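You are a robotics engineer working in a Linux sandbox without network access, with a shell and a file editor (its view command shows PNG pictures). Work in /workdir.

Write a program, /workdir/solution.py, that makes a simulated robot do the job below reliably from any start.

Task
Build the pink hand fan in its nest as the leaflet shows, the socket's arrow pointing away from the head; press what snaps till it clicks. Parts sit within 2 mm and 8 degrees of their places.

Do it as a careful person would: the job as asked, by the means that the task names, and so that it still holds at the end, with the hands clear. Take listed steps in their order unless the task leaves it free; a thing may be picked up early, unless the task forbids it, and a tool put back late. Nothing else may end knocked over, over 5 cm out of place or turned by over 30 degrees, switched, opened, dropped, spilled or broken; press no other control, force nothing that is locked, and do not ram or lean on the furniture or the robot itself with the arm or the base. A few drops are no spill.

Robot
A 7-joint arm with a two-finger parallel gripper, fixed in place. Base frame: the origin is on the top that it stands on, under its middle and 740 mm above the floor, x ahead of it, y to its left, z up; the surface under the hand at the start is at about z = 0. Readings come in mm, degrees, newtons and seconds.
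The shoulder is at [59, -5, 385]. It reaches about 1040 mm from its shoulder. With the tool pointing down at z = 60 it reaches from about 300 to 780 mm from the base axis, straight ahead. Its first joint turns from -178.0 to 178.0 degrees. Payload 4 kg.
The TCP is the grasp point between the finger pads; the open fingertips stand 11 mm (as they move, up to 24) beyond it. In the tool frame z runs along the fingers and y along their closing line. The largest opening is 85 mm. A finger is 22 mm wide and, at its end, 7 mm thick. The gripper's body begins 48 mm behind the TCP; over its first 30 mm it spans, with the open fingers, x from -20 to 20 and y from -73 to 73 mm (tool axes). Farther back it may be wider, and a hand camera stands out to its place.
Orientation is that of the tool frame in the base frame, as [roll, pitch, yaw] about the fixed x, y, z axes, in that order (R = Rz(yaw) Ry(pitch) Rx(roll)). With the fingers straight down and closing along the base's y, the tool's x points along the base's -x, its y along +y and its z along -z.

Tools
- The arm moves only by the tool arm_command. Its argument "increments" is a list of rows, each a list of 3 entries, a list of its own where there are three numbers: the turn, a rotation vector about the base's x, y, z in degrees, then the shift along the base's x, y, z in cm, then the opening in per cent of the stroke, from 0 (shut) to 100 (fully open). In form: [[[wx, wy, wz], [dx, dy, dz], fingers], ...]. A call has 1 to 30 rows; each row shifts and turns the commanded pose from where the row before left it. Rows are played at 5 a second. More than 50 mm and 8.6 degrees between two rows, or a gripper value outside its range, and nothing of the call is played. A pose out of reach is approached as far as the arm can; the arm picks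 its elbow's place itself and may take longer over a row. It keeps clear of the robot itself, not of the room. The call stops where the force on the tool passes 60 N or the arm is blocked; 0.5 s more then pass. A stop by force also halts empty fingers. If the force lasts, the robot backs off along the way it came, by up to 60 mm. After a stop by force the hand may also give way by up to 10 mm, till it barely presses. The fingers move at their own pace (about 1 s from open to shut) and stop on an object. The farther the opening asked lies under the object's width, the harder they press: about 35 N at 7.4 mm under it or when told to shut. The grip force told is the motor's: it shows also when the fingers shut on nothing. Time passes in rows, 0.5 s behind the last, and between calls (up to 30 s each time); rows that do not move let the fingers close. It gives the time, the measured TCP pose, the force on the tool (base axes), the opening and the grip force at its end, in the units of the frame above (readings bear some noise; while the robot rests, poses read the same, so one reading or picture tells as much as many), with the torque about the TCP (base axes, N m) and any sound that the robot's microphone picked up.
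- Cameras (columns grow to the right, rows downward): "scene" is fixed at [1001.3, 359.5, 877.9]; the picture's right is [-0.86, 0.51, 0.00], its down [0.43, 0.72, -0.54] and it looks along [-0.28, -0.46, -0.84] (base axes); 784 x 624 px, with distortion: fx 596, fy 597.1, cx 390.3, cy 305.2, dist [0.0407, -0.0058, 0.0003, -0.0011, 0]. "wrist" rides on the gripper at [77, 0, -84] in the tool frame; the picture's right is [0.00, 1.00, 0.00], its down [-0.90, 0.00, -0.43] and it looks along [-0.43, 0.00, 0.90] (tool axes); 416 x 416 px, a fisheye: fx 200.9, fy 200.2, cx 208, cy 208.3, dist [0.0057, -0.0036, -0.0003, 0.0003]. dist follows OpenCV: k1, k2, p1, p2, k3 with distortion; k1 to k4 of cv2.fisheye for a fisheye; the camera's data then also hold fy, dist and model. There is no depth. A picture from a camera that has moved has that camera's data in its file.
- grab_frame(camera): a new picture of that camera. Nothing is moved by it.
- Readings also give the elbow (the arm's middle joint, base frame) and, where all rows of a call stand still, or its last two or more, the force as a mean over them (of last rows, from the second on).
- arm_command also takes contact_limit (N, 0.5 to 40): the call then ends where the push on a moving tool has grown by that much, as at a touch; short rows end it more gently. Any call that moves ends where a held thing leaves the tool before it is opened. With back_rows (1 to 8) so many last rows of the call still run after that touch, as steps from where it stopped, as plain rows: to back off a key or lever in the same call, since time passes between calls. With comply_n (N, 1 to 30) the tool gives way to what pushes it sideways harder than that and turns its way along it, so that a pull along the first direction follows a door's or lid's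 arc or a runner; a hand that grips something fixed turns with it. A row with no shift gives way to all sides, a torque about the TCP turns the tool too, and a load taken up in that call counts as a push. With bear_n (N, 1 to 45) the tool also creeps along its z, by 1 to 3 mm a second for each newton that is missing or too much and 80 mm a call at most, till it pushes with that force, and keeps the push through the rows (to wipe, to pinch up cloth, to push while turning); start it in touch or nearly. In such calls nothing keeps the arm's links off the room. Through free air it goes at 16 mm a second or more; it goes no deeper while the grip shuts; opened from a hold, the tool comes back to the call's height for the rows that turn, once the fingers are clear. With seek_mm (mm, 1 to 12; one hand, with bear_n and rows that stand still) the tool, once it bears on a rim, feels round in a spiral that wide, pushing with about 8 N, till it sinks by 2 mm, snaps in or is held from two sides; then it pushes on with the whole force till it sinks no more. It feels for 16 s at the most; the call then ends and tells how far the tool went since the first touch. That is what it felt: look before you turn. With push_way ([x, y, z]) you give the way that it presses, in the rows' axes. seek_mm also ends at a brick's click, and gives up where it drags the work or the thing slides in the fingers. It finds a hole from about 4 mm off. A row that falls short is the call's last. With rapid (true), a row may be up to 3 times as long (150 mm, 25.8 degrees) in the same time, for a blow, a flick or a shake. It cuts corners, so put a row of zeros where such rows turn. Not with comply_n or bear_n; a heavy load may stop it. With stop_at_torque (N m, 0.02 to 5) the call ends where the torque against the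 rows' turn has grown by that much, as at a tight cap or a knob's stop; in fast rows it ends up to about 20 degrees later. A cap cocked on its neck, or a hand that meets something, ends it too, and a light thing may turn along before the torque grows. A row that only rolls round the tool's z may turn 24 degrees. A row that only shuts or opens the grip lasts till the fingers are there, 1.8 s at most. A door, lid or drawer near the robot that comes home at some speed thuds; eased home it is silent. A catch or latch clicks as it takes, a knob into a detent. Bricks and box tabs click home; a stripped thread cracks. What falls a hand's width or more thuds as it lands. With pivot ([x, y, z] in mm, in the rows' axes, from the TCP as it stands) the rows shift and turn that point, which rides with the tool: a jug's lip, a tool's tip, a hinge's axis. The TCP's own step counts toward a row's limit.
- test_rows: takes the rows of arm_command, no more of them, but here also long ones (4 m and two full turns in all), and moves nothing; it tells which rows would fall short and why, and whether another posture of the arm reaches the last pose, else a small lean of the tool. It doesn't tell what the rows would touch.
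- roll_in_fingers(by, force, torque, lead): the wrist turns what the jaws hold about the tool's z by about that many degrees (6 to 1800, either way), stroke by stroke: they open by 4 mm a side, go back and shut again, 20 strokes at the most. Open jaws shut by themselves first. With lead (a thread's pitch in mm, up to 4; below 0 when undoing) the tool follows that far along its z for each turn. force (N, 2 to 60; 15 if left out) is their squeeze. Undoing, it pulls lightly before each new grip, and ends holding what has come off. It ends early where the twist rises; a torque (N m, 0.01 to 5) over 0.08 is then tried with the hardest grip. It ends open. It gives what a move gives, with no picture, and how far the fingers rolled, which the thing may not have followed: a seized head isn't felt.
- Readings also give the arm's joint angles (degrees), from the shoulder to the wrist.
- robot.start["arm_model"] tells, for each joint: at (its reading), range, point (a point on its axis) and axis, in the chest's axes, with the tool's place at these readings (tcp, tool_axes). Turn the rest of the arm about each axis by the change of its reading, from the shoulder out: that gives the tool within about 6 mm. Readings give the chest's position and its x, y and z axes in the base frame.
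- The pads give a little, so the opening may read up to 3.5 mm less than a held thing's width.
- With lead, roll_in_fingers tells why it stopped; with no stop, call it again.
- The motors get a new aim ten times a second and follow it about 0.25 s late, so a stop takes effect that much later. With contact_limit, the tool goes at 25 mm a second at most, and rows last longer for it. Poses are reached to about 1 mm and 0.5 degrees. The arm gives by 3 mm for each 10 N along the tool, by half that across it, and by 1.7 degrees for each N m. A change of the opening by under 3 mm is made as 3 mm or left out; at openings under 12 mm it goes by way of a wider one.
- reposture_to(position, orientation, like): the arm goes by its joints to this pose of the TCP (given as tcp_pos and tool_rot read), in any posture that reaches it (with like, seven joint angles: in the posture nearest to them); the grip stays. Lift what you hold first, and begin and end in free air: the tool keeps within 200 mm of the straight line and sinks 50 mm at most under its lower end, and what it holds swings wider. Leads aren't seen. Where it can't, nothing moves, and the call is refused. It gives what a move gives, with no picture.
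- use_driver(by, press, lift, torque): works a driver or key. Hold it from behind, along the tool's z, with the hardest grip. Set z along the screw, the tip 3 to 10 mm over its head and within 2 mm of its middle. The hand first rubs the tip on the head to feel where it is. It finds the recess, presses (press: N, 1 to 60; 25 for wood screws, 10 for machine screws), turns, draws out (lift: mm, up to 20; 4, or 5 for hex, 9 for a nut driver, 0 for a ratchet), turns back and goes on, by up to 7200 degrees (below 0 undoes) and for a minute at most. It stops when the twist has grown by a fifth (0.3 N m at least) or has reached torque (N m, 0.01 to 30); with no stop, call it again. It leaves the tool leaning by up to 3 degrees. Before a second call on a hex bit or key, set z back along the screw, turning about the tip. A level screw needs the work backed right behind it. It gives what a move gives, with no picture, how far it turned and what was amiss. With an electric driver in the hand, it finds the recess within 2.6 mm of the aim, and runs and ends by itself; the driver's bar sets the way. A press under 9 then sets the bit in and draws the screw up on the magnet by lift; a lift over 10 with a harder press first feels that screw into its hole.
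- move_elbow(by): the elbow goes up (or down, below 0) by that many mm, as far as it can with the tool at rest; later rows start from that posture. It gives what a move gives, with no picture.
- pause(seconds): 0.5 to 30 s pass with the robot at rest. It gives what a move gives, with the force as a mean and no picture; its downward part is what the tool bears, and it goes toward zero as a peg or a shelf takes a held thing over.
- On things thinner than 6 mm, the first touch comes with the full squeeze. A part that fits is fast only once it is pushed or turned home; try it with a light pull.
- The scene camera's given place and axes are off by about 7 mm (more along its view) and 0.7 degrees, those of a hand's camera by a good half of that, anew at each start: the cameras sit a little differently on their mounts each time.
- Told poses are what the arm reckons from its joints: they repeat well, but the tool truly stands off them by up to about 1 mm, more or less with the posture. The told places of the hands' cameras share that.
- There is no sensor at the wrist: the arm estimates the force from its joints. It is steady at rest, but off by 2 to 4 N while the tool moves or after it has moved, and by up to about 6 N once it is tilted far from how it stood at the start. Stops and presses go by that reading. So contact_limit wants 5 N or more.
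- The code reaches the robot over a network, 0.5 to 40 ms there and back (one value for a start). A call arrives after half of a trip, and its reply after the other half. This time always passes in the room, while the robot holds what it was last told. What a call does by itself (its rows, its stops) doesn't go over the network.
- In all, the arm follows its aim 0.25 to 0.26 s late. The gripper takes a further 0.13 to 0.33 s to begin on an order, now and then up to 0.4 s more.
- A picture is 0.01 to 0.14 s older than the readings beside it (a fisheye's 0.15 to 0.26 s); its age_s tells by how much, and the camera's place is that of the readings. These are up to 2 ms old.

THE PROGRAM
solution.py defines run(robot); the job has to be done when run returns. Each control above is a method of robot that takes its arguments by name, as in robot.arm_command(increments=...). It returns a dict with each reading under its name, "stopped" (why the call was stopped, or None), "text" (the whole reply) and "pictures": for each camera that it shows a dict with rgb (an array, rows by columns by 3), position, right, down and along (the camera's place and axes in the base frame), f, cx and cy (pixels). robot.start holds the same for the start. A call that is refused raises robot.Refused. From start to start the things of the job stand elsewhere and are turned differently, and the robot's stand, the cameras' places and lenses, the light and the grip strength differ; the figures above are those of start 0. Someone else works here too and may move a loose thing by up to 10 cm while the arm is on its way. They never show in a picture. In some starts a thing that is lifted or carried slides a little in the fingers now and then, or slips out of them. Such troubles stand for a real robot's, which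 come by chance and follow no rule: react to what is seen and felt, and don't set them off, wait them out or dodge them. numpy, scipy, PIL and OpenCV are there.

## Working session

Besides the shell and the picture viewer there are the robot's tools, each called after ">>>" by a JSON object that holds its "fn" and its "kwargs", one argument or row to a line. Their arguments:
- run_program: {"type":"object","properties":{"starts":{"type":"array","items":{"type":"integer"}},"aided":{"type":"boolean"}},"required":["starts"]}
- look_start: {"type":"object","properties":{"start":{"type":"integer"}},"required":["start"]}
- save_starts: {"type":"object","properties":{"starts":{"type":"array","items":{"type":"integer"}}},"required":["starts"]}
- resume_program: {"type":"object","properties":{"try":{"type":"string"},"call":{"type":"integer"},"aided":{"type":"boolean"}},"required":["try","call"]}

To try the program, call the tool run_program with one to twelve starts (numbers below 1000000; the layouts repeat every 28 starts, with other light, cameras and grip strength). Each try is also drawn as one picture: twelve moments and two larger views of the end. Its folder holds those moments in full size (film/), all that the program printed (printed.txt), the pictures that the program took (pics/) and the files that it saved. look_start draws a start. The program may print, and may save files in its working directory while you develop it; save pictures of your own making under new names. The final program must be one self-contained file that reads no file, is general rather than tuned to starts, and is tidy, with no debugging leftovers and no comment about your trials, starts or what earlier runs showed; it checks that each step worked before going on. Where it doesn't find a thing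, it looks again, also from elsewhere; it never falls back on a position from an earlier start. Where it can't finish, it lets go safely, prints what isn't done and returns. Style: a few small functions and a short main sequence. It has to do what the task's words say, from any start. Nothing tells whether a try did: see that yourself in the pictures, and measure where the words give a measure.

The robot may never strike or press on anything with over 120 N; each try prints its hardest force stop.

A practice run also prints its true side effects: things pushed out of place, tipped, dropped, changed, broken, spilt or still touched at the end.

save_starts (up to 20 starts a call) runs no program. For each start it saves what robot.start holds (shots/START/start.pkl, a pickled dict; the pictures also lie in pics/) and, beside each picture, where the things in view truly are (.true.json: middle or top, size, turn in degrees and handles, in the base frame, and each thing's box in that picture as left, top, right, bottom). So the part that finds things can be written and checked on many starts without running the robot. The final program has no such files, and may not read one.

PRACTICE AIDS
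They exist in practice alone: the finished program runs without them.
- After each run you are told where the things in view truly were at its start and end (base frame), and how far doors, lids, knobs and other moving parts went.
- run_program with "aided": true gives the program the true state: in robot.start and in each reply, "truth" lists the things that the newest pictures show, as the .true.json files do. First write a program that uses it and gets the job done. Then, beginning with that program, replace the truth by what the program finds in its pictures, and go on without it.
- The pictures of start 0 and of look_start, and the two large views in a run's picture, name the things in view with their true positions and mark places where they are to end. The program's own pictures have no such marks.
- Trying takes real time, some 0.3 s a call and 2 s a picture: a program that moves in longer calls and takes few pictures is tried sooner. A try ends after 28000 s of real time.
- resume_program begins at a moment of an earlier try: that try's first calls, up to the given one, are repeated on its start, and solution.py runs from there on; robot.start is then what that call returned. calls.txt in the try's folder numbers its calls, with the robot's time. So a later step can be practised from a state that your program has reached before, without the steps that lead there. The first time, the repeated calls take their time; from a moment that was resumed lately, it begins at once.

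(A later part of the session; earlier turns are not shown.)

>>> {"fn": "run_program", "kwargs": {
  "starts": [80,81,82,83,84,85,86,87,88,117],
  "aided": true
}}

```text
start 80: the program ran to its end; ended at 164 s after 60 calls; force stops 0; side effects: none; picture: runs/051_start80/film.png
truly, at the start (base frame, mm): ribbed handle shell middle [679.0, -270.0, 11.0], turned 89.0 degrees; charging socket block middle [678.0, -380.0, 14.0], turned 89.0 degrees; fan battery cell middle [467.0, -100.0, 9.0], turned 89.0 degrees; switch board middle [611.0, -224.0, 10.0], turned 89.0 degrees; head housing middle [712.0, 226.0, 31.0], turned 90.0 degrees; small motor middle [728.0, 321.0, 19.0], turned 90.0 degrees; front grille middle [582.0, 215.0, 8.0], turned 90.0 degrees; cell clip middle [611.0, -294.0, 11.0], turned 89.0 degrees; button cap middle [610.0, -364.0, 10.0], turned 89.0 degrees; loose impeller middle [662.0, 308.0, 12.0], turned 90.0 degrees; display cap middle [647.0, 216.0, 8.0], turned 90.0 degrees; front ring middle [580.0, 305.0, 9.0], turned 90.0 degrees; handle cover middle [546.0, -293.0, 13.0], turned 89.0 degrees; boxed wrist strap middle [284.0, 296.0, 14.0], turned 90.0 degrees; boxed wrist strap middle [286.0, 347.0, 14.0], turned 89.0 degrees; boxed wrist strap middle [213.0, 296.0, 14.0], turned 90.0 degrees
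truly, at the end (base frame, mm): ribbed handle shell middle [615.0, -35.0, 37.0], turned 101.0 degrees; charging socket block middle [678.0, -380.0, 14.0], turned 89.0 degrees; fan battery cell middle [467.0, -100.0, 9.0], turned 89.0 degrees; switch board middle [611.0, -224.0, 10.0], turned 89.0 degrees; head housing middle [712.0, 226.0, 31.0], turned 90.0 degrees; small motor middle [728.0, 321.0, 19.0], turned 90.0 degrees; front grille middle [582.0, 215.0, 8.0], turned 90.0 degrees; cell clip middle [611.0, -294.0, 11.0], turned 89.0 degrees; button cap middle [610.0, -364.0, 10.0], turned 89.0 degrees; loose impeller middle [662.0, 308.0, 12.0], turned 90.0 degrees; display cap middle [647.0, 216.0, 8.0], turned 90.0 degrees; front ring middle [580.0, 305.0, 9.0], turned 90.0 degrees; handle cover middle [546.0, -293.0, 13.0], turned 89.0 degrees; handle parts tray middle [614.0, -294.0, 7.0], turned 89.0 degrees; hand fan leaflet middle [303.0, -99.0, 133.0], turned 98.0 degrees
Trying again, as the handle shell could not be gripped.
Not done, as the handle shell was not found. Still to fit: handle shell, socket block, battery cell, cell clip, switch board, button cap, head housing, motor, impeller, front grille, display cap, front ring, handle cover

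start 81: the program ran to its end; ended at 411 s after 213 calls; force stops 0; side effects: none; picture: runs/051_start81/film.png
truly, at the start (base frame, mm): ribbed handle shell middle [676.0, -368.0, 11.0], turned 87.0 degrees; charging socket block middle [671.0, -478.0, 14.0], turned 87.0 degrees; fan battery cell middle [512.0, -193.0, 12.0], turned 90.0 degrees; switch board middle [611.0, -319.0, 10.0], turned 87.0 degrees; head housing middle [628.0, 111.0, 31.0], turned 85.0 degrees; small motor middle [650.0, 203.0, 19.0], turned 85.0 degrees; front grille middle [497.0, 109.0, 8.0], turned 85.0 degrees; cell clip middle [607.0, -389.0, 11.0], turned 87.0 degrees; button cap middle [604.0, -459.0, 10.0], turned 87.0 degrees; loose impeller middle [584.0, 196.0, 12.0], turned 85.0 degrees; display cap middle [562.0, 106.0, 8.0], turned 85.0 degrees; front ring middle [502.0, 199.0, 9.0], turned 85.0 degrees; handle cover middle [542.0, -386.0, 13.0], turned 87.0 degrees; hand fan leaflet middle [308.0, -206.0, 133.0], turned 83.0 degrees; handle parts tray middle [610.0, -389.0, 7.0], turned 87.0 degrees
truly, at the end (base frame, mm): ribbed handle shell middle [615.0, -163.0, 32.0], turned 90.0 degrees; head housing middle [615.0, -77.0, 35.0], turned 91.0 degrees; front grille middle [615.0, -68.0, 62.0], turned 91.0 degrees; button cap middle [615.0, -129.0, 47.0], turned 90.0 degrees; loose impeller middle [615.0, -67.0, 49.0], turned 91.0 degrees; display cap middle [615.0, -68.0, 65.0], turned 91.0 degrees; front ring middle [615.0, -67.0, 63.0], turned 91.0 degrees; handle cover middle [615.0, -163.0, 42.0], turned 89.0 degrees; handle parts tray middle [610.0, -389.0, 7.0], turned 87.0 degrees; hand fan leaflet middle [308.0, -206.0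, 133.0], turned 83.0 degrees; head parts tray middle [566.0, 148.0, 7.0], turned 85.0 degrees
The fan is built.

start 82: the program ran to its end; ended at 425 s after 224 calls; force stops 0; side effects: none; picture: runs/051_start82/film.png
truly, at the start (base frame, mm): ribbed handle shell middle [680.0, -323.0, 11.0], turned 90.0 degrees; charging socket block middle [680.0, -433.0, 14.0], turned 90.0 degrees; fan battery cell middle [516.0, -154.0, 9.0], turned 99.0 degrees; switch board middle [612.0, -278.0, 10.0], turned 90.0 degrees; head housing middle [758.0, 152.0, 31.0], turned 100.0 degrees; small motor middle [756.0, 248.0, 19.0], turned 100.0 degrees; front grille middle [632.0, 116.0, 8.0], turned 100.0 degrees; cell clip middle [612.0, -348.0, 11.0], turned 90.0 degrees; button cap middle [612.0, -418.0, 10.0], turned 90.0 degrees; loose impeller middle [694.0, 223.0, 12.0], turned 100.0 degrees; display cap middle [696.0, 130.0, 8.0], turned 100.0 degrees; front ring middle [613.0, 204.0, 9.0], turned 100.0 degrees; handle cover middle [547.0, -348.0, 13.0], turned 90.0 degrees; boxed wrist strap middle [334.0, 246.0, 14.0], turned 90.0 degrees; boxed wrist strap middle [336.0, 297.0, 14.0], turned 89.0 degrees; boxed wrist strap middle [263.0, 246.0, 14.0], turned 90.0 degrees
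truly, at the end (base frame, mm): ribbed handle shell middle [665.0, -113.0, 32.0], turned 90.0 degrees; head housing middle [665.0, -26.0, 35.0], turned 90.0 degrees; front grille middle [665.0, -17.0, 62.0], turned 90.0 degrees; button cap middle [665.0, -79.0, 47.0], turned 91.0 degrees; loose impeller middle [665.0, -17.0, 49.0], turned 89.0 degrees; display cap middle [665.0, -17.0, 65.0], turned 90.0 degrees; front ring middle [665.0, -17.0, 63.0], turned 89.0 degrees; handle cover middle [665.0, -113.0, 42.0], turned 90.0 degrees; handle parts tray middle [615.0, -348.0, 7.0], turned 90.0 degrees; hand fan leaflet middle [358.0, -151.0, 133.0], turned 83.0 degrees; head parts tray middle [688.0, 172.0, 7.0], turned 100.0 degrees
The fan is built.

start 83: the program ran to its end; ended at 480 s after 241 calls; force stops 0; side effects: none; picture: runs/051_start83/film.png
truly, at the start (base frame, mm): ribbed handle shell middle [615.0, -319.0, 11.0], turned 88.0 degrees; charging socket block middle [611.0, -429.0, 14.0], turned 88.0 degrees; fan battery cell middle [512.0, -143.0, 12.0], turned 90.0 degrees; switch board middle [549.0, -272.0, 10.0], turned 88.0 degrees; head housing middle [711.0, 204.0, 31.0], turned 113.0 degrees; small motor middle [688.0, 297.0, 19.0], turned 113.0 degrees; front grille middle [596.0, 143.0, 8.0], turned 113.0 degrees; cell clip middle [546.0, -342.0, 11.0], turned 88.0 degrees; button cap middle [544.0, -412.0, 10.0], turned 88.0 degrees; loose impeller middle [633.0, 260.0, 12.0], turned 113.0 degrees; display cap middle [655.0, 170.0, 8.0], turned 113.0 degrees; front ring middle [558.0, 224.0, 9.0], turned 113.0 degrees; handle cover middle [481.0, -340.0, 13.0], turned 88.0 degrees; handle parts tray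 middle [549.0, -342.0, 7.0], turned 88.0 degrees; hand fan leaflet middle [315.0, -32.0, 133.0], turned 90.0 degrees
truly, at the end (base frame, mm): ribbed handle shell middle [615.0, -113.0, 32.0], turned 90.0 degrees; head housing middle [615.0, -26.0, 35.0], turned 89.0 degrees; front grille middle [616.0, -16.0, 62.0], turned 89.0 degrees; button cap middle [615.0, -78.0, 47.0], turned 90.0 degrees; loose impeller middle [615.0, -17.0, 49.0], turned 87.0 degrees; display cap middle [616.0, -16.0, 65.0], turned 90.0 degrees; front ring middle [615.0, -17.0, 63.0], turned 82.0 degrees; handle cover middle [615.0, -113.0, 42.0], turned 90.0 degrees; handle parts tray middle [549.0, -342.0, 7.0], turned 88.0 degrees; hand fan leaflet middle [315.0, -32.0, 133.0], turned 90.0 degrees; head parts tray middle [638.0, 209.0, 7.0], turned 113.0 degrees
Trying again, as the battery cell was lost on its way.
Trying again, as the front ring was lost on its way.
The fan is built.

start 84: the program ran to its end; ended at 444 s after 226 calls; force stops 0; side effects: none; picture: runs/051_start84/film.png
truly, at the start (base frame, mm): ribbed handle shell middle [688.0, -318.0, 11.0], turned 93.0 degrees; charging socket block middle [693.0, -428.0, 14.0], turned 93.0 degrees; fan battery cell middle [514.0, -111.0, 9.0], turned 78.0 degrees; switch board middle [618.0, -276.0, 10.0], turned 93.0 degrees; head housing middle [778.0, 171.0, 31.0], turned 94.0 degrees; small motor middle [787.0, 266.0, 19.0], turned 94.0 degrees; front grille middle [649.0, 149.0, 8.0], turned 94.0 degrees; cell clip middle [621.0, -346.0, 11.0], turned 93.0 degrees; button cap middle [624.0, -416.0, 10.0], turned 93.0 degrees; loose impeller middle [723.0, 249.0, 12.0], turned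 94.0 degrees; display cap middle [714.0, 156.0, 8.0], turned 94.0 degrees; front ring middle [640.0, 239.0, 9.0], turned 94.0 degrees; handle cover middle [556.0, -349.0, 13.0], turned 93.0 degrees; hand fan leaflet middle [341.0, -136.0, 133.0], turned 90.0 degrees; handle parts tray middle [624.0, -346.0, 7.0], turned 93.0 degrees
truly, at the end (base frame, mm): ribbed handle shell middle [666.0, -113.0, 32.0], turned 90.0 degrees; head housing middle [665.0, -26.0, 35.0], turned 90.0 degrees; front grille middle [666.0, -17.0, 62.0], turned 90.0 degrees; button cap middle [666.0, -78.0, 47.0], turned 90.0 degrees; loose impeller middle [665.0, -16.0, 49.0], turned 89.0 degrees; display cap middle [667.0, -17.0, 66.0], turned 89.0 degrees; front ring middle [665.0, -16.0, 63.0], turned 89.0 degrees; handle cover middle [666.0, -113.0, 42.0], turned 90.0 degrees; handle parts tray middle [624.0, -346.0, 7.0], turned 93.0 degrees; hand fan leaflet middle [341.0, -136.0, 133.0], turned 90.0 degrees; head parts tray middle [711.0, 199.0, 7.0], turned 94.0 degrees
The fan is built.

start 85: the program ran to its end; ended at 436 s after 215 calls; force stops 0; side effects: none; picture: runs/051_start85/film.png
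truly, at the start (base frame, mm): ribbed handle shell middle [638.0, -277.0, 11.0], turned 88.0 degrees; charging socket block middle [635.0, -387.0, 14.0], turned 88.0 degrees; fan battery cell middle [457.0, -39.0, 9.0], turned 95.0 degrees; switch board middle [572.0, -230.0, 10.0], turned 88.0 degrees; head housing middle [665.0, 206.0, 31.0], turned 66.0 degrees; small motor middle [717.0, 287.0, 19.0], turned 66.0 degrees; front grille middle [541.0, 247.0, 8.0], turned 66.0 degrees; cell clip middle [570.0, -300.0, 11.0], turned 88.0 degrees; button cap middle [567.0, -370.0, 10.0], turned 88.0 degrees; loose impeller middle [652.0, 301.0, 12.0], turned 66.0 degrees; display cap middle [602.0, 223.0, 8.0], turned 66.0 degrees; front ring middle [575.0, 331.0, 9.0], turned 66.0 degrees; handle cover middle [505.0, -298.0, 13.0], turned 88.0 degrees; hand fan leaflet middle [302.0, -122.0, 133.0], turned 84.0 degrees; handle parts tray middle [573.0, -300.0, 7.0], turned 88.0 degrees
truly, at the end (base frame, mm): ribbed handle shell middle [615.0, -63.0, 32.0], turned 90.0 degrees; head housing middle [615.0, 23.0, 35.0], turned 89.0 degrees; front grille middle [616.0, 33.0, 62.0], turned 97.0 degrees; button cap middle [616.0, -29.0, 47.0], turned 90.0 degrees; loose impeller middle [615.0, 33.0, 49.0], turned 99.0 degrees; display cap middle [616.0, 33.0, 65.0], turned 99.0 degrees; front ring middle [615.0, 33.0, 63.0], turned 100.0 degrees; handle cover middle [615.0, -63.0, 42.0], turned 90.0 degrees; handle parts tray middle [573.0, -300.0, 7.0], turned 88.0 degrees; hand fan leaflet middle [302.0, -122.0, 133.0], turned 84.0 degrees; head parts tray middle [619.0, 262.0, 7.0], turned 66.0 degrees
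Trying again, as the head housing stuck above its seat.
The fan is built.

start 86: the program ran to its end; ended at 407 s after 212 calls; force stops 0; side effects: none; picture: runs/051_start86/film.png
truly, at the start (base frame, mm): ribbed handle shell middle [700.0, -272.0, 11.0], turned 89.0 degrees; charging socket block middle [697.0, -382.0, 14.0], turned 89.0 degrees; fan battery cell middle [459.0, -76.0, 9.0], turned 76.0 degrees; switch board middle [633.0, -226.0, 10.0], turned 89.0 degrees; head housing middle [695.0, 241.0, 31.0], turned 102.0 degrees; small motor middle [691.0, 337.0, 19.0], turned 102.0 degrees; front grille middle [570.0, 203.0, 8.0], turned 102.0 degrees; cell clip middle [631.0, -296.0, 11.0], turned 89.0 degrees; button cap middle [630.0, -366.0, 10.0], turned 89.0 degrees; loose impeller middle [629.0, 311.0, 12.0], turned 102.0 degrees; display cap middle [633.0, 218.0, 8.0], turned 102.0 degrees; front ring middle [549.0, 290.0, 9.0], turned 102.0 degrees; handle cover middle [566.0, -294.0, 13.0], turned 89.0 degrees; head parts tray middle [625.0, 260.0, 7.0], turned 102.0 degrees; boxed wrist strap middle [284.0, 296.0, 14.0], turned 90.0 degrees; boxed wrist strap middle [286.0, 347.0, 14.0], turned 89.0 degrees
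truly, at the end (base frame, mm): ribbed handle shell middle [615.0, -63.0, 32.0], turned 90.0 degrees; head housing middle [614.0, 24.0, 35.0], turned 89.0 degrees; front grille middle [615.0, 34.0, 62.0], turned 89.0 degrees; button cap middle [615.0, -28.0, 47.0], turned 90.0 degrees; loose impeller middle [614.0, 34.0, 49.0], turned 89.0 degrees; display cap middle [615.0, 34.0, 65.0], turned 88.0 degrees; front ring middle [615.0, 34.0, 63.0], turned 89.0 degrees; handle cover middle [615.0, -63.0, 42.0], turned 90.0 degrees; handle parts tray middle [634.0, -296.0, 7.0], turned 89.0 degrees; hand fan leaflet middle [304.0, -78.0, 133.0], turned 85.0 degrees; head parts tray middle [625.0, 260.0, 7.0], turned 102.0 degrees
The fan is built.

start 87: the program ran to its end; ended at 480 s after 238 calls; force stops 0; side effects: none; picture: runs/051_start87/film.png
truly, at the start (base frame, mm): ribbed handle shell middle [733.0, -323.0, 11.0], turned 86.0 degrees; charging socket block middle [726.0, -433.0, 14.0], turned 86.0 degrees; fan battery cell middle [569.0, -42.0, 9.0], turned 110.0 degrees; switch board middle [669.0, -273.0, 10.0], turned 86.0 degrees; head housing middle [713.0, 172.0, 31.0], turned 116.0 degrees; small motor middle [685.0, 263.0, 19.0], turned 116.0 degrees; front grille middle [602.0, 103.0, 8.0], turned 116.0 degrees; cell clip middle [664.0, -343.0, 11.0], turned 86.0 degrees; button cap middle [659.0, -413.0, 10.0], turned 86.0 degrees; loose impeller middle [632.0, 223.0, 12.0], turned 116.0 degrees; display cap middle [659.0, 134.0, 8.0], turned 116.0 degrees; front ring middle [560.0, 183.0, 9.0], turned 116.0 degrees; handle cover middle [599.0, -339.0, 13.0], turned 86.0 degrees; boxed wrist strap middle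 [384.0, 246.0, 14.0], turned 90.0 degrees; boxed wrist strap middle [313.0, 246.0, 14.0], turned 90.0 degrees; boxed wrist strap middle [386.0, 297.0, 14.0], turned 89.0 degrees
truly, at the end (base frame, mm): ribbed handle shell middle [715.0, -113.0, 32.0], turned 90.0 degrees; head housing middle [715.0, -27.0, 35.0], turned 90.0 degrees; front grille middle [715.0, -17.0, 62.0], turned 90.0 degrees; button cap middle [715.0, -79.0, 47.0], turned 90.0 degrees; loose impeller middle [715.0, -17.0, 49.0], turned 91.0 degrees; display cap middle [715.0, -17.0, 65.0], turned 90.0 degrees; front ring middle [715.0, -17.0, 63.0], turned 90.0 degrees; handle cover middle [715.0, -113.0, 42.0], turned 90.0 degrees; handle parts tray middle [667.0, -343.0, 7.0], turned 86.0 degrees; hand fan leaflet middle [421.0, -213.0, 133.0], turned 89.0 degrees; head parts tray middle [641.0, 172.0, 7.0], turned 116.0 degrees
Trying again, as the handle cover stuck above its seat.
The fan is built.

start 88: the program ran to its end; ended at 512 s after 253 calls; force stops 0; side effects: none; picture: runs/051_start88/film.png
truly, at the start (base frame, mm): ribbed handle shell middle [703.0, -137.0, 11.0], turned -173.0 degrees; charging socket block middle [812.0, -123.0, 14.0], turned -173.0 degrees; fan battery cell middle [463.0, -392.0, 9.0], turned 160.0 degrees; switch board middle [667.0, -210.0, 10.0], turned -173.0 degrees; head housing middle [228.0, -192.0, 31.0], turned -156.0 degrees; small motor middle [135.0, -216.0, 19.0], turned -156.0 degrees; front grille middle [291.0, -306.0, 8.0], turned -156.0 degrees; cell clip middle [736.0, -201.0, 11.0], turned -173.0 degrees; button cap middle [806.0, -193.0, 10.0], turned -173.0 degrees; loose impeller middle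 [173.0, -271.0, 12.0], turned -156.0 degrees; display cap middle [263.0, -247.0, 8.0], turned -156.0 degrees; front ring middle [210.0, -345.0, 9.0], turned -156.0 degrees; handle cover middle [744.0, -266.0, 13.0], turned -173.0 degrees; handle parts tray middle [736.0, -199.0, 7.0], turned -173.0 degrees; head parts tray middle [224.0, -265.0, 7.0], turned -156.0 degrees; hand fan leaflet middle [451.0, -531.0, 133.0], turned 179.0 degrees
truly, at the end (base frame, mm): ribbed handle shell middle [513.0, -236.0, 32.0], turned 180.0 degrees; head housing middle [427.0, -236.0, 35.0], turned 180.0 degrees; front grille middle [417.0, -236.0, 62.0], turned -167.0 degrees; button cap middle [479.0, -236.0, 47.0], turned 180.0 degrees; loose impeller middle [417.0, -236.0, 49.0], turned -168.0 degrees; display cap middle [417.0, -235.0, 66.0], turned -168.0 degrees; front ring middle [417.0, -235.0, 63.0], turned -167.0 degrees; handle cover middle [513.0, -236.0, 42.0], turned 180.0 degrees; handle parts tray middle [736.0, -199.0, 7.0], turned -173.0 degrees; hand fan leaflet middle [451.0, -531.0, 133.0], turned 179.0 degrees; head parts tray middle [224.0, -265.0, 7.0], turned -156.0 degrees
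Trying again, as the head housing stuck above its seat.
The fan is built.

start 117: the program ran to its end; ended at 488 s after 229 calls; force stops 0; side effects: none; picture: runs/051_start117/film.png
truly, at the start (base frame, mm): ribbed handle shell middle [682.0, -316.0, 11.0], turned 89.0 degrees; charging socket block middle [681.0, -426.0, 14.0], turned 89.0 degrees; fan battery cell middle [505.0, -94.0, 9.0], turned 87.0 degrees; switch board middle [615.0, -271.0, 10.0], turned 89.0 degrees; head housing middle [672.0, 157.0, 31.0], turned 89.0 degrees; small motor middle [688.0, 251.0, 19.0], turned 89.0 degrees; front grille middle [541.0, 147.0, 8.0], turned 89.0 degrees; cell clip middle [614.0, -341.0, 11.0], turned 89.0 degrees; button cap middle [614.0, -411.0, 10.0], turned 89.0 degrees; loose impeller middle [623.0, 239.0, 12.0], turned 89.0 degrees; display cap middle [606.0, 148.0, 8.0], turned 89.0 degrees; front ring middle [540.0, 237.0, 9.0], turned 89.0 degrees; handle cover middle [549.0, -340.0, 13.0], turned 89.0 degrees; hand fan leaflet middle [366.0, -81.0, 133.0], turned 91.0 degrees; handle parts tray middle [617.0, -341.0, 7.0], turned 89.0 degrees
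truly, at the end (base frame, mm): ribbed handle shell middle [665.0, -113.0, 32.0], turned 90.0 degrees; head housing middle [665.0, -27.0, 35.0], turned 90.0 degrees; front grille middle [665.0, -17.0, 62.0], turned 78.0 degrees; button cap middle [665.0, -79.0, 47.0], turned 90.0 degrees; loose impeller middle [665.0, -17.0, 49.0], turned 80.0 degrees; display cap middle [665.0, -17.0, 65.0], turned 78.0 degrees; front ring middle [665.0, -18.0, 63.0], turned 77.0 degrees; handle cover middle [665.0, -113.0, 42.0], turned 90.0 degrees; handle parts tray middle [617.0, -341.0, 7.0], turned 89.0 degrees; hand fan leaflet middle [366.0, -81.0, 133.0], turned 91.0 degrees; head parts tray middle [607.0, 191.0, 7.0], turned 89.0 degrees
Trying again, as the head housing stuck above its seat.
The fan is built.
```

```bash
cd /workdir && cat dev/main.py
```

```text
"""Builds the hand fan in its nest, in the order of the leaflet.

Lengths are in mm, angles in degrees. A part's own frame has its origin under its middle, x towards
the fan's head and z up; the nest's frame is that of the seated handle shell, at table height.
A pose of a thing is [x, y, z, yaw]. A pose of the hand is [x, y, z, yaw, lean], taken at the TCP:
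yaw is the side on which the camera rides, and a positive lean lowers the camera.
"""
from dataclasses import dataclass, replace
from itertools import product

import cv2
import numpy as np
from scipy.optimize import least_squares
from scipy.spatial.transform import Rotation as Rot

SHOULDER = np.array([60.0, 0.0, 385.0])
WRIST_TO_TCP = 309.5
WRIST_RANGE = (252.0, 724.0)   # distances from shoulder to wrist at which the arm works well
STROKE = 85.0
CAMERA_AHEAD = 77.0            # from the TCP along the tool's x
TRAY_FLOOR, TRAY_RIM = 4.0, 14.0
HIGH_Z = 370.0                 # TCP height at which the hand passes over the leaflet
LOOK_Z = 90.0                  # TCP height at which open fingertips clear the whole fan
LOOSE_TOP = 38.0               # height of the nest's cradle and of the loose parts, but for the housing
HEAD_X = 96.5                  # from the middle of the shell to the axis of the head


class Failed(Exception):
    """A step did not work."""


class Missed(Failed):
    """A try did not work, but another may."""


class Lost(Missed):
    """The part has left the hand."""


# ---------------------------------------------------------------- shapes and parts

def disc(r, x=0.0):
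    a = np.linspace(0, 2 * np.pi, 48, endpoint=False)
    return np.stack([x + r * np.cos(a), r * np.sin(a)], 1)


def box(length, width, x=0.0, y=0.0, r=0.0):
    a = np.radians(np.linspace(0, 90, 7) + 90 * np.arange(4)[:, None])
    corners = np.array([[1, 1], [-1, 1], [-1, -1], [1, -1]]) * [length / 2 - r, width / 2 - r]
    return (corners[:, None] + r * np.stack([np.cos(a), np.sin(a)], -1)).reshape(-1, 2) + [x, y]


def edge(shape, top, foot=None, hole=False, where=None):
    """Points on a wall's outline as rows of x, y, normal x, normal y, top z and foot z."""
    ring = np.vstack([shape, shape[:1]])
    run = np.r_[0, np.cumsum(np.linalg.norm(np.diff(ring, axis=0), axis=1))]
    n = int(np.clip(run[-1] / 1.5, 32, 160))

    def at(s):
        return np.stack([np.interp(s, run, c) for c in ring.T], 1)

    s = (np.arange(n) + 0.5) * run[-1] / n
    along = at(s + 0.6) - at(s - 0.6)
    size = np.linalg.norm(along, axis=1)
    normal = along[:, ::-1] / size[:, None] * ([-1, 1] if hole else [1, -1])
    rows = np.column_stack([at(s), normal, np.full(n, top), np.full(n, top if foot is None else foot)])
    return rows[(size > 1.17) & (True if where is None else where(*at(s).T))]


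def roller_edge(length, r):
    """The outline of a cylinder that lies along x."""
    rows = edge(box(length, 2 * r), r)
    rows[:, 4:] += np.sqrt(np.maximum(r * r - rows[:, 1:2] ** 2, 0))
    return rows


@dataclass(eq=False)
class Part:
    name: str
    patches: list           # how it looks from above: (outline, height, colours), the first being its body
    edges: list             # outlines for the fine fit
    width: float = 0.0      # between the fingers
    grip: float = 0.0       # height of the fingertips when it is held for fitting
    low: float = 0.0        # the lowest that the fingertips may go beside it
    seat: tuple = ()        # x and z of its origin in the nest
    height: float = 0.0
    period: int = 0         # it looks the same after this turn; 0 if it is round
    marks: tuple = ()       # bright points that show which way it faces
    around: str = 'tray navy table'
    snaps: bool = False
    firm: bool = False      # it sits firmly enough in the fingers to be pushed home with them
    slide: float = 0.0      # the way that it sinks by itself, where the fingers can't follow
    spare: float = 4.0      # how far the fingers may open at its seat
    lean: int = 0           # the most that the hand may lean while fitting it
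    turns: tuple = (0,)     # the yaws of the hand against the part with which it may be fitted
    askew: int = 15         # the most that the fingers may stand askew when they only fetch it
    ledge: bool = False     # the fingertips are set down on it, at the height of the grip
    feel: tuple = ()        # the gap and the height at which the fingertips rest on it, unless shut on its top
    setback: float = 0.0    # how far behind it the hand stands to look at it
    fallen: bool = False    # this is no more than the rough outline of a part that lies anyhow
    host: 'Part' = None     # the part in which it is seated, unless that is the nest

    @property
    def faces(self):
        """Whether it matters which way it is turned."""
        return bool(self.period or self.marks)

    @property
    def flat(self):
        return self.height < radius(self)

    @property
    def colour(self):
        return self.patches[0][2].split()[0]


HANDLE = box(120, 40, r=6)
ROUND = dict(turns=range(-90, 91, 5), askew=90, setback=CAMERA_AHEAD)
NEST = Part('nest', [(box(220, 90, 31.5), 12, 'grey'), (box(130, 54), 12, 'black')],
            [edge(box(220.3, 90.6, 31.5), 8, where=lambda x, y: x > -55),
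             edge(disc(28.6, HEAD_X), 19.5, 8, hole=True),
             edge(box(200, 53.6), 25, 8, where=lambda x, y: abs(x) < 33)], period=360)
SHELL = Part('handle shell', [(HANDLE, 13, 'pink')],
             [edge(HANDLE, 13, where=lambda x, y: abs(y) > 10)],
             width=40, grip=3, low=1.5, feel=(31, 13), seat=(0, 25), height=13, period=360, lean=20,
             marks=[(x, s * y, 12) for x, y in ((-36, 14.5), (9, 16.5)) for s in (-1, 1)])
BLOCK = Part('socket block', [(box(8, 20), 19, 'navy'), (box(6, 9), 19, None)],
             [edge(box(8, 20), 19, 1.5), edge(np.array([[2.9, -4.3], [2.9, 4.3], [-3.6, 0]]), 19)],
             width=20, grip=13.5, low=3, host=SHELL, seat=(-53.3, 26.5), height=19, period=360,
             around='tray table', marks=[(2.3, -2.5, 19), (2.3, 2.5, 19)])
CELL = Part('battery cell', [(box(65, 18), 9, 'teal')], [roller_edge(65, 9)],
            width=17.7, grip=4.5, low=4, host=SHELL, seat=(-13.5, 26.3), height=18, period=180, slide=7.8, setback=45,
            around='tray navy table black')
CLIP = Part('cell clip', [(box(14, 24), 15, 'black')], [edge(box(14, 24), 14.5, 12)],
            width=24, grip=8.5, low=3, host=SHELL, seat=(-13.6, 32.5), height=15, period=180, snaps=True, firm=True)
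BOARD = Part('switch board', [(box(23, 31), 1.6, 'green table brass'), (box(13, 13), 8, 'grey brass')],
             [edge(box(23, 31), 1.2, -0.5), edge(box(12, 12), 6.8)],
             width=12, grip=3.6, low=3, host=SHELL, seat=(34.2, 34.3), height=11, period=180, feel=(16, 4.2))
BUTTON = Part('button cap', [(disc(6), 9.5, 'pink')], [edge(disc(5.5), 9.5, -0.5)],
              width=11.7, grip=4, low=2, host=SHELL, seat=(34.2, 41.5), height=11, snaps=True, firm=True,
              turns=range(-90, 91, 5), askew=90)
HOUSING = Part('head housing', [(disc(27.9), 54, 'pink'), (disc(17), 54, None)],
               [edge(disc(24), 50, hole=True), edge(disc(10.6), 28),
                edge(box(40, 15.2, -30), 37.5, where=lambda x, y: abs(x + 37) < 3)],
               width=55, grip=41, low=39.5, feel=(46, 54), seat=(HEAD_X, 8), height=54, lean=12,
               turns=(-90, 90), askew=90, setback=CAMERA_AHEAD,
               marks=[(x, y, 37.5) for x in (-44, -41, -38) for y in np.arange(-8, 8.5)])
MOTOR = Part('motor', [(disc(7.7), 22, 'grey pink'), (disc(3), 22, None)], [edge(disc(7.5), 22)],
             width=15.8, grip=14.5, low=8, host=HOUSING, seat=(HEAD_X, 25.7), height=29, slide=5.3, spare=1.7,
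             **ROUND)
IMPELLER = Part('impeller', [(disc(21), 9, 'grey black'), (disc(9), 9, 'grey')], [edge(disc(6.1), 17)],
                width=13.5, grip=8.5, low=9.5, ledge=True, host=HOUSING, seat=(HEAD_X, 40), height=17,
                snaps=True, firm=True, **ROUND)
GRILLE = Part('front grille', [(disc(26), 4, 'pink grey'), (disc(22), 4, 'tray navy table grey black'),
                               (disc(15), 4, None), (disc(12.4), 8, 'pink')],
              [edge(disc(23), 4, hole=True), edge(disc(12.4), 8)],
              width=24.2, grip=4, low=4.5, ledge=True, feel=(16, 8), host=HOUSING, seat=(HEAD_X, 58), height=8, **ROUND)
CAP = Part('display cap', [(disc(12), 7, 'black')], [edge(disc(12), 7, 4)],
           width=23.8, grip=3.5, low=2, host=GRILLE, seat=(HEAD_X, 61), height=8, snaps=True, **ROUND)
RING = Part('front ring', [(disc(29.5), 9, 'grey'), (disc(23), 9, 'tray navy table black')], [edge(disc(28.1), 10)],
            width=56.8, grip=6.5, low=6.5, feel=(46, 10), host=HOUSING, seat=(HEAD_X, 58.5), height=10,
            snaps=True, **ROUND)
COVER = Part('handle cover', [(HANDLE, 16, 'pink')],
             [edge(box(116, 38.7, 1, r=6), 16, where=lambda x, y: x < 50), edge(disc(6.5, 34.2), 16, hole=True)],
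             width=40, grip=8, low=6.5, host=SHELL, seat=(-0.4, 33), height=18, period=360, lean=12,
             snaps=True, firm=True, marks=[(-34.2, 0, 18)])
STEPS = [SHELL, BLOCK, CELL, CLIP, BOARD, BUTTON, HOUSING, MOTOR, IMPELLER, GRILLE, CAP, RING, COVER]

TABLE = np.array([60.0, 85.0, 77.0])
PINKNESS = np.array([1.0, -0.85, 0.0])
COLOURS = {
    'table': [TABLE, (40, 60, 55), (80, 108, 98)],
    'tray': [(48, 114, 182), (75, 135, 205), (105, 155, 220), (28, 85, 140)],
    'pink': [(245, 190, 192), (200, 150, 153), (120, 85, 87), (128, 100, 118), (60, 38, 41), (225, 205, 208)],
    'navy': [(42, 72, 128), (20, 43, 90), (62, 90, 150)],
    'teal': [(45, 160, 152), (25, 125, 118)],
    'green': [(55, 110, 65), (34, 78, 47)],
    'black': [(64, 66, 69), (36, 37, 39)],
    'grey': [(145, 149, 157), (102, 109, 123), (122, 128, 126), (215, 220, 222)],
    'brass': [(215, 180, 70), (150, 130, 80)],
}


def wrap(angle, period=360):
    return (angle + period / 2) % period - period / 2


def turned(points, yaw):
    """Points turned about the z axis."""
    points = np.array(points, float)
    c, s = np.cos(np.radians(yaw)), np.sin(np.radians(yaw))
    points[..., :2] = points[..., :2] @ [[c, s], [-s, c]]
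    return points


def placed(points, pose):
    return turned(points, pose[3]) + pose[:3]


def apart(a, b):
    """The distance as seen from above."""
    return np.linalg.norm(np.asarray(a)[..., :2] - np.asarray(b)[..., :2], axis=-1)


def after(part):
    return STEPS[STEPS.index(part) + 1:]


def radius(part):
    return np.linalg.norm(part.patches[0][0], axis=1).max()


def hand_rotation(yaw, lean):
    return Rot.from_euler('xyz', [180, lean, yaw], degrees=True)


def tip_length(gap):
    """How far the fingertips stand beyond the TCP."""
    return np.interp(gap, [12.5, 26, 42.2, 53, 64.4, 75, 85], [23.8, 23.6, 21.9, 20.1, 17.5, 14.5, 10.8])


# ---------------------------------------------------------------- seeing

def colour_features(rgb):
    r, g, b = np.log(np.moveaxis(np.asarray(rgb, np.float32), -1, 0) + 12)
    return np.stack([r - g, 1.3 * (b - g), 0.45 * g], -1)


PALETTE = colour_features([c for shades in COLOURS.values() for c in shades])
PALETTE_NAMES = np.array([name for name, shades in COLOURS.items() for _ in shades])


def white_balance(rgb):
    """Gains that bring the green table top to its known colour."""
    pixels = cv2.blur(rgb, (3, 3)).reshape(-1, 3).astype(float)
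    r, g, b = pixels.T
    return TABLE / np.median(pixels[(g > 1.15 * r) & (g < 2 * r) & (g > 0.98 * b) & (g < 1.5 * b) & (g > 25)], 0)


class View:
    """A picture, the camera that took it and, for the wrist camera, the hand that is in its way."""

    def __init__(self, picture, reading=None, mount=np.zeros(6), gains=None):
        self.picture, self.reading = picture, reading
        self.gains = white_balance(picture['rgb']) if gains is None else gains
        self.rgb = (picture['rgb'] * self.gains).astype(np.float32)
        self.given = Rot.from_matrix(np.array([picture[k] for k in ('right', 'down', 'along')], float).T)
        self.remount(mount)

    def remount(self, mount):
        """Corrects the camera's place by a turn and a shift in its own axes."""
        self.origin = self.picture['position'] + self.given.apply(mount[3:])
        self.axes = (self.given * Rot.from_rotvec(mount[:3], degrees=True)).as_matrix()

    def project(self, points):
        x, y, z = np.moveaxis((points - self.origin) @ self.axes, -1, 0)
        p, k = self.picture, self.picture['dist']
        if p['model'] == 'fisheye':
            r = np.hypot(x, y) + 1e-9
            t = np.arctan2(r, z)
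            scale = t * np.polyval([*k[3::-1], 1], t * t) / r
        else:
            z = np.maximum(z, 0.7 * np.hypot(x, y))
            scale = np.polyval([k[1], k[0], 1], (x * x + y * y) / z ** 2) / z
        return np.stack([p['cx'] + p['f'] * x * scale, p['cy'] + p['fy'] * y * scale], -1)

    def shows(self, points):
        """Which points are in the picture and not behind the fingers."""
        h, w = self.rgb.shape[:2]
        off = self.project(points) - [w / 2, h / 2]
        if self.reading is None:
            return np.all(abs(off) < [w / 2 - 2, h / 2 - 2], -1)
        seen = np.linalg.norm(off, axis=-1) < w / 2 - 4
        tool = Rot.from_euler('xyz', self.reading['tool_rot'], degrees=True).as_matrix()
        eye, ray = (self.origin - self.reading['tcp_pos']) @ tool, (points - self.origin) @ tool
        gap = self.reading['finger_gap']
        for face in (11, -11):
            share = (face - eye[0]) / np.minimum(ray[..., 0], -1e-6)
            _, y, z = np.moveaxis(eye + np.minimum(share, 1)[..., None] * ray, -1, 0)
            seen &= (share > 1) | (z > tip_length(gap) + 3) | ((abs(y) < gap / 2 - 2) & (z > -30))
        return seen

    def sample(self, pixels):
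        pixels = pixels.astype(np.float32)
        return cv2.remap(self.rgb, pixels[..., 0], pixels[..., 1], cv2.INTER_CUBIC).clip(0)

    def colours(self, points):
        """The names of the colours at a grid of points."""
        rgb = self.sample(self.project(points))
        nearest = np.argmax(colour_features(rgb) @ PALETTE.T - 0.5 * (PALETTE ** 2).sum(1), -1)
        names = np.where((rgb / self.gains).min(-1) > 200, 'glare', PALETTE_NAMES[nearest])
        return np.where(self.shows(points), names, '')


def coloured(names, colours):
    """Which of the named colours are among those wanted. Glare may be either of the pale ones."""
    return np.isin(names, colours.split() + ['glare'] * ('pink' in colours or 'grey' in colours))


def grid(centre, z, half, step):
    a = np.arange(-int(half / step), int(half / step) + 1) * step
    return np.stack(np.broadcast_arrays(centre[0] + a, centre[1] + a[:, None], z), -1)


def stencil(part, yaw, slant, half, step):
    """Masks of a part from above, each with the colours that belong there.

    What lies 1 mm under the top of its body is seen shifted by slant.
    """
    top = part.patches[0][1]
< truncated lines 312-787 >
...n() > 30
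                and finger_room(view, pose, shape.width, shape.grip) > 0.55 and not self.mistaken(view, part, pose)]

    def room_behind(self, pose):
        """How far the hand may stand behind a pose. It stays over the trays, as a wall may stand beyond them."""
        return turned(pose[:2] - np.array(self.trays), -self.nest[3])[:, 0].max() + 90

    def inspect(self, part, guess, need):
        """Looks closely where a part should be. Returns the shape in which it lies and its pose, or None."""
        shape = part
        for _ in range(3):
            guess = np.array([*guess[:2], TRAY_FLOOR, self.lie + wrap(guess[3] - self.lie, 180) * bool(part.period)])
            setback = np.clip(self.room_behind(guess), 0, shape.setback)
            try:
                turn, lean = any_stance(part, guess, setback)[3:]
                view = self.arm.look_at(guess, guess[3] + turn, LOOK_Z + 10 * (part is HOUSING), lean,
                                        setback - 24 * np.sin(np.radians(lean)))
            except Failed as trouble:
                note('odd', trouble)
                return None
            quality, pose = locate(view, part, guess, 35, self.lie)
            note('fit', part.name, quality, pose)
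            upright = (quality > need and all(apart(pose, place) > 6 for place in self.empty)
                       and not (self.upsets and self.mistaken(view, part, pose, quality)))
            found = [(part, pose)] if upright and self.upsets < 4 else []
            sure = upright and quality > 0.45 and (part is not BLOCK or mark_colour(view, part, pose)[0] > 130)
            if self.upsets > sure:
                found = self.strays(view, part, guess, 45 if found else 75) + found
                note('odd strays', part.name, *[np.r_[p, 2 * s.patches[0][0].max(0)] for s, p in found])
            if not found:
                return None
            shape, pose = found[0]
            if apart(pose, guess) < 15:
                return shape, pose
            guess = pose

    def guesses(self, part):
        """Places to look at, each with how well the part has to show there. Takes new overviews as needed."""
        if self.hint is not None:
            yield self.hint, 0.47
        if not self.upsets:
            yield from ((pose, 0.47) for pose in self.stock[part])
        for z, turn, need in ((150, 0, 0.47), (190, 25, 0.35), (150, -25, 0.35)):
            views = self.survey(z, turn)
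            yield from ((pose, need) for pose in candidates(views, part, need - 0.08))
            self.upsets = max(self.upsets, z > 150)
            for view in views * bool(self.upsets):
                yield from ((pose, need) for _, pose in self.strays(view, part, view.origin, 200)[:2])

    def find(self, part):
        """The shape in which a loose part lies, and its pose."""
        for guess, need in self.guesses(part):
            found = self.inspect(part, guess, need)
            if found:
                self.hint, self.lie = found[1], found[1][3] + 50 * found[0].fallen
                return found
        raise Failed(f'the {part.name} was not found')

    def grasp(self, part, pose, hold, room=12, deeper=0.0):
        """Grips a part, as much deeper than planned as the fingers get, and returns the hold that it truly has."""
        arm, hold = self.arm, raised(hold, self.level)
        hand = hand_for(pose, hold)
        deeper = 8 if part.ledge and not hold[4] else deeper
        arm.travel(raised(hand, part.height - part.grip + 6), gap=part.width + room, rest=0)
        arm.touch(hand, 6 if deeper else 8, deeper)
        if arm.tcp[2] > hand[2] + 2 and room > 8 and not part.fallen:   # a tray's rim may be in the way
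            note('odd narrow', part.name, arm.tcp - hand[:3])
            arm.move(raised(hand, to=arm.tcp[2] + 3), part.width + room / 2 - 1, rest=1)
            arm.touch(hand, 6 if deeper else 8, deeper)
        if arm.tcp[2] < hand[2] + (12 if part.fallen else 2):
            arm.move(0, rest=1)
            note('grasp', part.name, arm.tcp - hand[:3], arm.reading['finger_gap'], arm.reading['ft_force'])
            if arm.reading['finger_gap'] < 5:
                self.empty.append(pose)
            elif part.fallen:
                part.width = arm.reading['finger_gap']
            if abs(arm.reading['finger_gap'] - part.width) < (4 if part.period and wrap(hold[3], 180) else 2.5):
                self.empty.clear()
                return hold + [*turned(turned(arm.tcp - hand[:3], -hand[3]) * [1, 0, 1], hold[3]), 0, 0]
        note('odd grasp', part.name, arm.tcp - hand[:3], arm.reading['finger_gap'])
        arm.move(part.width + room, raised(arm.pose, to=max(LOOK_Z, arm.pose[2] + 20)))
        raise Missed(f'the {part.name} could not be gripped')

    def holds(self, part):
        return self.arm.gap == 0 and self.arm.reading['finger_gap'] > part.width - 4

    def clearance(self, part, start, goal):
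        """The height at which a part passes over the loose parts and what is built on its way."""
        way = np.linspace(start[:2], goal[:2], 30)
        passed = [other for other in self.built
                  if apart(way, self.seat(other)).min() < radius(other) + radius(part) + 10]
        return 7 + max([LOOSE_TOP] + [other.seat[1] + other.height for other in passed])

    def carry(self, part, hold, place):
        """Carries the held part to above a place, or lets it down where it is if it can't get there."""
        arm, hand = self.arm, hand_for(place, hold)
        top = self.clearance(part, arm.tip, hand) + hold[2] + 11 * abs(np.sin(np.radians(hold[4])))
        top = max(top, arm.pose[2] + 15)
        arrived = (arm.move(raised(arm.pose, 12), raised(arm.pose, to=top), step=15)
                   and arm.travel(raised(hand, to=top), top, step=25))
        note('carried', part.name, arm.reading['stopped'], arm.reading['finger_gap'])
        if not arrived or not self.holds(part):
            self.hint = np.array([*arm.tip, arm.pose[3] - hold[3]])
            if self.holds(part):
                arm.touch(raised(arm.pose, to=hold[2] - 3), 6)
                self.let_go()
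            raise Lost(f'the {part.name} was lost on its way')

    def let_go(self, spare=4.0):
        arm = self.arm
        arm.move(arm.reading['finger_gap'] + spare, rest=1)
        arm.move(raised(arm.pose, 12), raised(arm.pose, 30), step=12)

    def set_down(self, part, hold, place):
        self.carry(part, hold, place)
        self.hint = place
        self.arm.touch(hand_for(place, hold), 6, beyond=6)
        self.let_go()

    def free_place(self, part, yaw, holds=None):
        """A place near the nest with room around the part, which the arm reaches well with each of those holds."""
        ground = 'tray' if part is BOARD else 'table'   # the board has the table's colour
        points = grid(self.nest, TRAY_FLOOR * (ground == 'tray'), 240, 2)
        free = self.arm.look_at(self.nest, self.nest[3], 150, setback=65).colours(points) == ground
        free = cv2.medianBlur(np.uint8(np.pad(free[2:-2, 2:-2], 2)), 3)
        room = 2 * cv2.distanceTransform(free, cv2.DIST_L2, 5)
        value = np.minimum(room, part.width / 2 + (50 if holds else 30)) - 0.1 * apart(points, self.nest)
        for hold, z in product(holds or [hand_at([0, 0, part.grip], 0, 0, part.width)], (0, 100)):
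            value[~reachable(hand_for(np.array([0, 0, z, yaw]), hold), 30, points)] -= 100
        best = np.unravel_index(value.argmax(), value.shape)
        note('free place', turned(points[best] - self.nest[:3], -self.nest[3]), room[best], value[best])
        return np.array([*points[best], yaw])

    def fetch(self, part, pose, place, **options):
        """Brings a part that lies awkwardly to a place where it can be taken for fitting."""
        self.set_down(part, self.grasp(part, pose, any_stance(part, pose), **options), place)

    def roll_over(self, part, shape, pose):
        """Brings a fallen part to a free place or, once it lies there, rolls it over by swinging the hand."""
        arm, leans = self.arm, (-62, 46) if part.flat else (-55, 38)
        lying = hand_at([7, 0, shape.grip + 9], 0, leans[0], shape.width)
        standing = hand_at([0, 0, max(np.ptp(shape.patches[0][0][:, 0]) / 2 - 7, 10)], 0, leans[1], shape.width)
        if self.bench is None:
            yaw = self.nest[3] + 180 * (abs(wrap(self.nest[3] - bearing(self.nest))) > 45)
            self.bench = self.free_place(shape, yaw, (lying, standing))
        self.lie = self.bench[3]
        pose[3] = self.lie + wrap(pose[3] - self.lie, 180)
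        if apart(pose, self.bench) > 35 or radius(part) > 31:
            self.upsets = 1
            return self.fetch(shape, pose, self.bench)
        if abs(pose[3] - self.lie) > 25:
            self.fetch(shape, pose, self.bench)
            pose = self.bench
        arm.travel(within_reach([*pose[:2], LOOK_Z, pose[3], 0]))
        self.grasp(shape, pose, lying)
        self.set_down(shape, standing, self.bench)
        arm.move(within_reach([*arm.pose[:2], 130, arm.pose[3], 0]))
        self.upsets, self.rolls = 1, self.rolls + 1
        self.lie += 90 * (self.rolls % 4 == 3)

    def seat(self, part):
        frame = self.frames.get(part.host, self.nest)
        return np.array([*placed([part.seat[0], 0, part.seat[1]], frame), frame[3]])

    def insert(self, part, hand):
        """Lowers the held part into its seat, feeling for it if need be. Returns whether it may be let go."""
        arm, hand = self.arm, raised(hand, part.slide)

        def stuck(by=3.2):
            return self.holds(part) and not arm.clicked and (arm.tcp[2] > hand[2] + by or apart(arm.tcp, hand) > 4.5)

        arm.touch(hand, beyond=0 if part.slide else 8)
        note('touch', part.name, turned(arm.tcp - hand[:3], -self.nest[3]))
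        if stuck(3.2 if part.snaps else 1.5):
            arm.seek(22 if part.firm else 12)
            note('odd sought', part.name, turned(arm.tcp - hand[:3], -self.nest[3]))
            if part.slide and arm.tcp[2] < hand[2]:
                arm.move(raised(arm.pose, to=hand[2]))
        if part.firm and self.holds(part) and not arm.clicked and not stuck():
            arm.push(25)
            note('push', part.name, turned(arm.tcp - hand[:3], -self.nest[3]), arm.clicked)
        return not stuck(1.5 if part.slide else 3.2)

    def press(self, part, force):
        """Presses on the part in its seat with the fingertips. Returns how far it stands above its place."""
        arm, (gap, height) = self.arm, part.feel or (0, part.height)
        hand = hand_at(self.seat(part)[:3] + [0, 0, height], arm.pose[3], 0, gap)
        arm.travel(raised(hand, 15), hand[2] + 15, gap)
        arm.touch(raised(hand, self.level), beyond=8)
        if arm.tcp[2] < hand[2] + 5:
            arm.push(force)
        proud = arm.tcp[2] - hand[2] - self.level
        note('pressed', part.name, proud)
        arm.move(raised(arm.pose, 20))
        return proud

    def align(self, host):
        """Measures how a part sits, as others go into it."""
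        seat = self.seat(host)
        view = self.arm.look_at(seat, seat[3], LOOK_Z + 10 * (host is not SHELL), setback=max(host.setback, 20))
        pose, _, share = refine([view], host, seat, (0, 1, 3) if host.period else (0, 1), reaches=(3, 2, 1.5))
        note('check', host.name, turned(pose - seat, -seat[3]), share)
        if share < 0.6 or apart(pose, seat) > 2.5:
            pose = seat
        self.frames[host] = np.array([*(pose[:2] - turned([host.seat[0], 0], pose[3])), 0, pose[3]])

    def deliver(self, part):
        """Takes a loose part to its seat or, where that can't be done yet, lays it ready for that."""
        (shape, pose), seat = self.find(part), self.seat(part)
        if shape is not part:
            return self.roll_over(part, shape, pose)
        hold = stance(part, [pose, seat], part.turns, part.lean)
        if hold is None:
            return self.fetch(part, pose, self.free_place(part, seat[3] if part.faces else pose[3]))
        hold = self.grasp(part, pose, hold)
        self.carry(part, hold, seat)
        hook(self, part, hold, seat)
        if not self.insert(part, hand_for(seat, hold)):
            note('odd put back', part.name)
            self.set_down(part, hold, pose)
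            raise Missed(f'the {part.name} stuck above its seat')
        self.hint = seat
        self.let_go(part.spare)

    def settle(self, part):
        """Presses home a part that was left at its seat. If it stands proud, takes it out again."""
        self.hint = None
        proud = 0 if part.snaps and self.arm.clicked else self.press(part, 35 if part.snaps else 10)
        if self.arm.clicked if part.snaps else abs(proud) < (2.5 if part is SHELL else 1.4):
            self.level += proud * (part is SHELL)
            return self.built.append(part)
        note('odd take out', part.name, proud)
        if proud > -1.4 or part is HOUSING:   # the fingertips miss the rim of a housing that is cocked
            pose = self.seat(part) + [0, 0, proud + part.slide, 0]
            place = self.free_place(part, pose[3]) if self.bench is None else np.array([*self.bench[:3], pose[3]])
            self.fetch(part, pose, place, room=part.spare + 2, deeper=max(proud, 0))
        raise Missed(f'the {part.name} was not in its place')

    def fit(self, part):
        """Works on a part till it is home."""
        if part.host in self.built[-1:] or part is COVER:
            self.align(part.host)
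        self.lie = self.nest[3] if self.upsets else self.lie
        self.hint, self.bench, self.upsets, self.rolls, self.arm.clicked = None, None, 0, 0, False
        misses = 0
        for _ in range(24):
            try:
                if self.hint is None or apart(self.hint, self.seat(part)) > 45:
                    self.deliver(part)
                else:
                    return self.settle(part)
            except Missed as trouble:
                print(f'Trying again, as {trouble}.')
                misses += 1
                self.upsets = 1 if isinstance(trouble, Lost) else self.upsets + (self.upsets > 0 or misses > 2)
        raise Failed(f'the {part.name} would not go home')

    def withdraw(self):
        """Lets down what the hand may still hold, and takes the hand clear of the work."""
        arm = self.arm
        if arm.gap == 0 and arm.reading['finger_gap'] > 2:
            arm.touch(raised(arm.pose, to=arm.tcp[2] - arm.tip[2] + 2), 6)
            self.let_go()
        arm.move(within_reach(raised(arm.pose, to=200)))


def run(robot):
    builder = Builder(robot)
    try:
        builder.calibrate(builder.find_nest())
        builder.take_stock()
        for part in STEPS:
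            builder.fit(part)
        print('The fan is built.')
    except (Failed, robot.Refused) as trouble:
        print(f'Not done, as {trouble}. Still to fit: ' + ', '.join(part.name for part in STEPS[len(builder.built):]))
    builder.withdraw()
```

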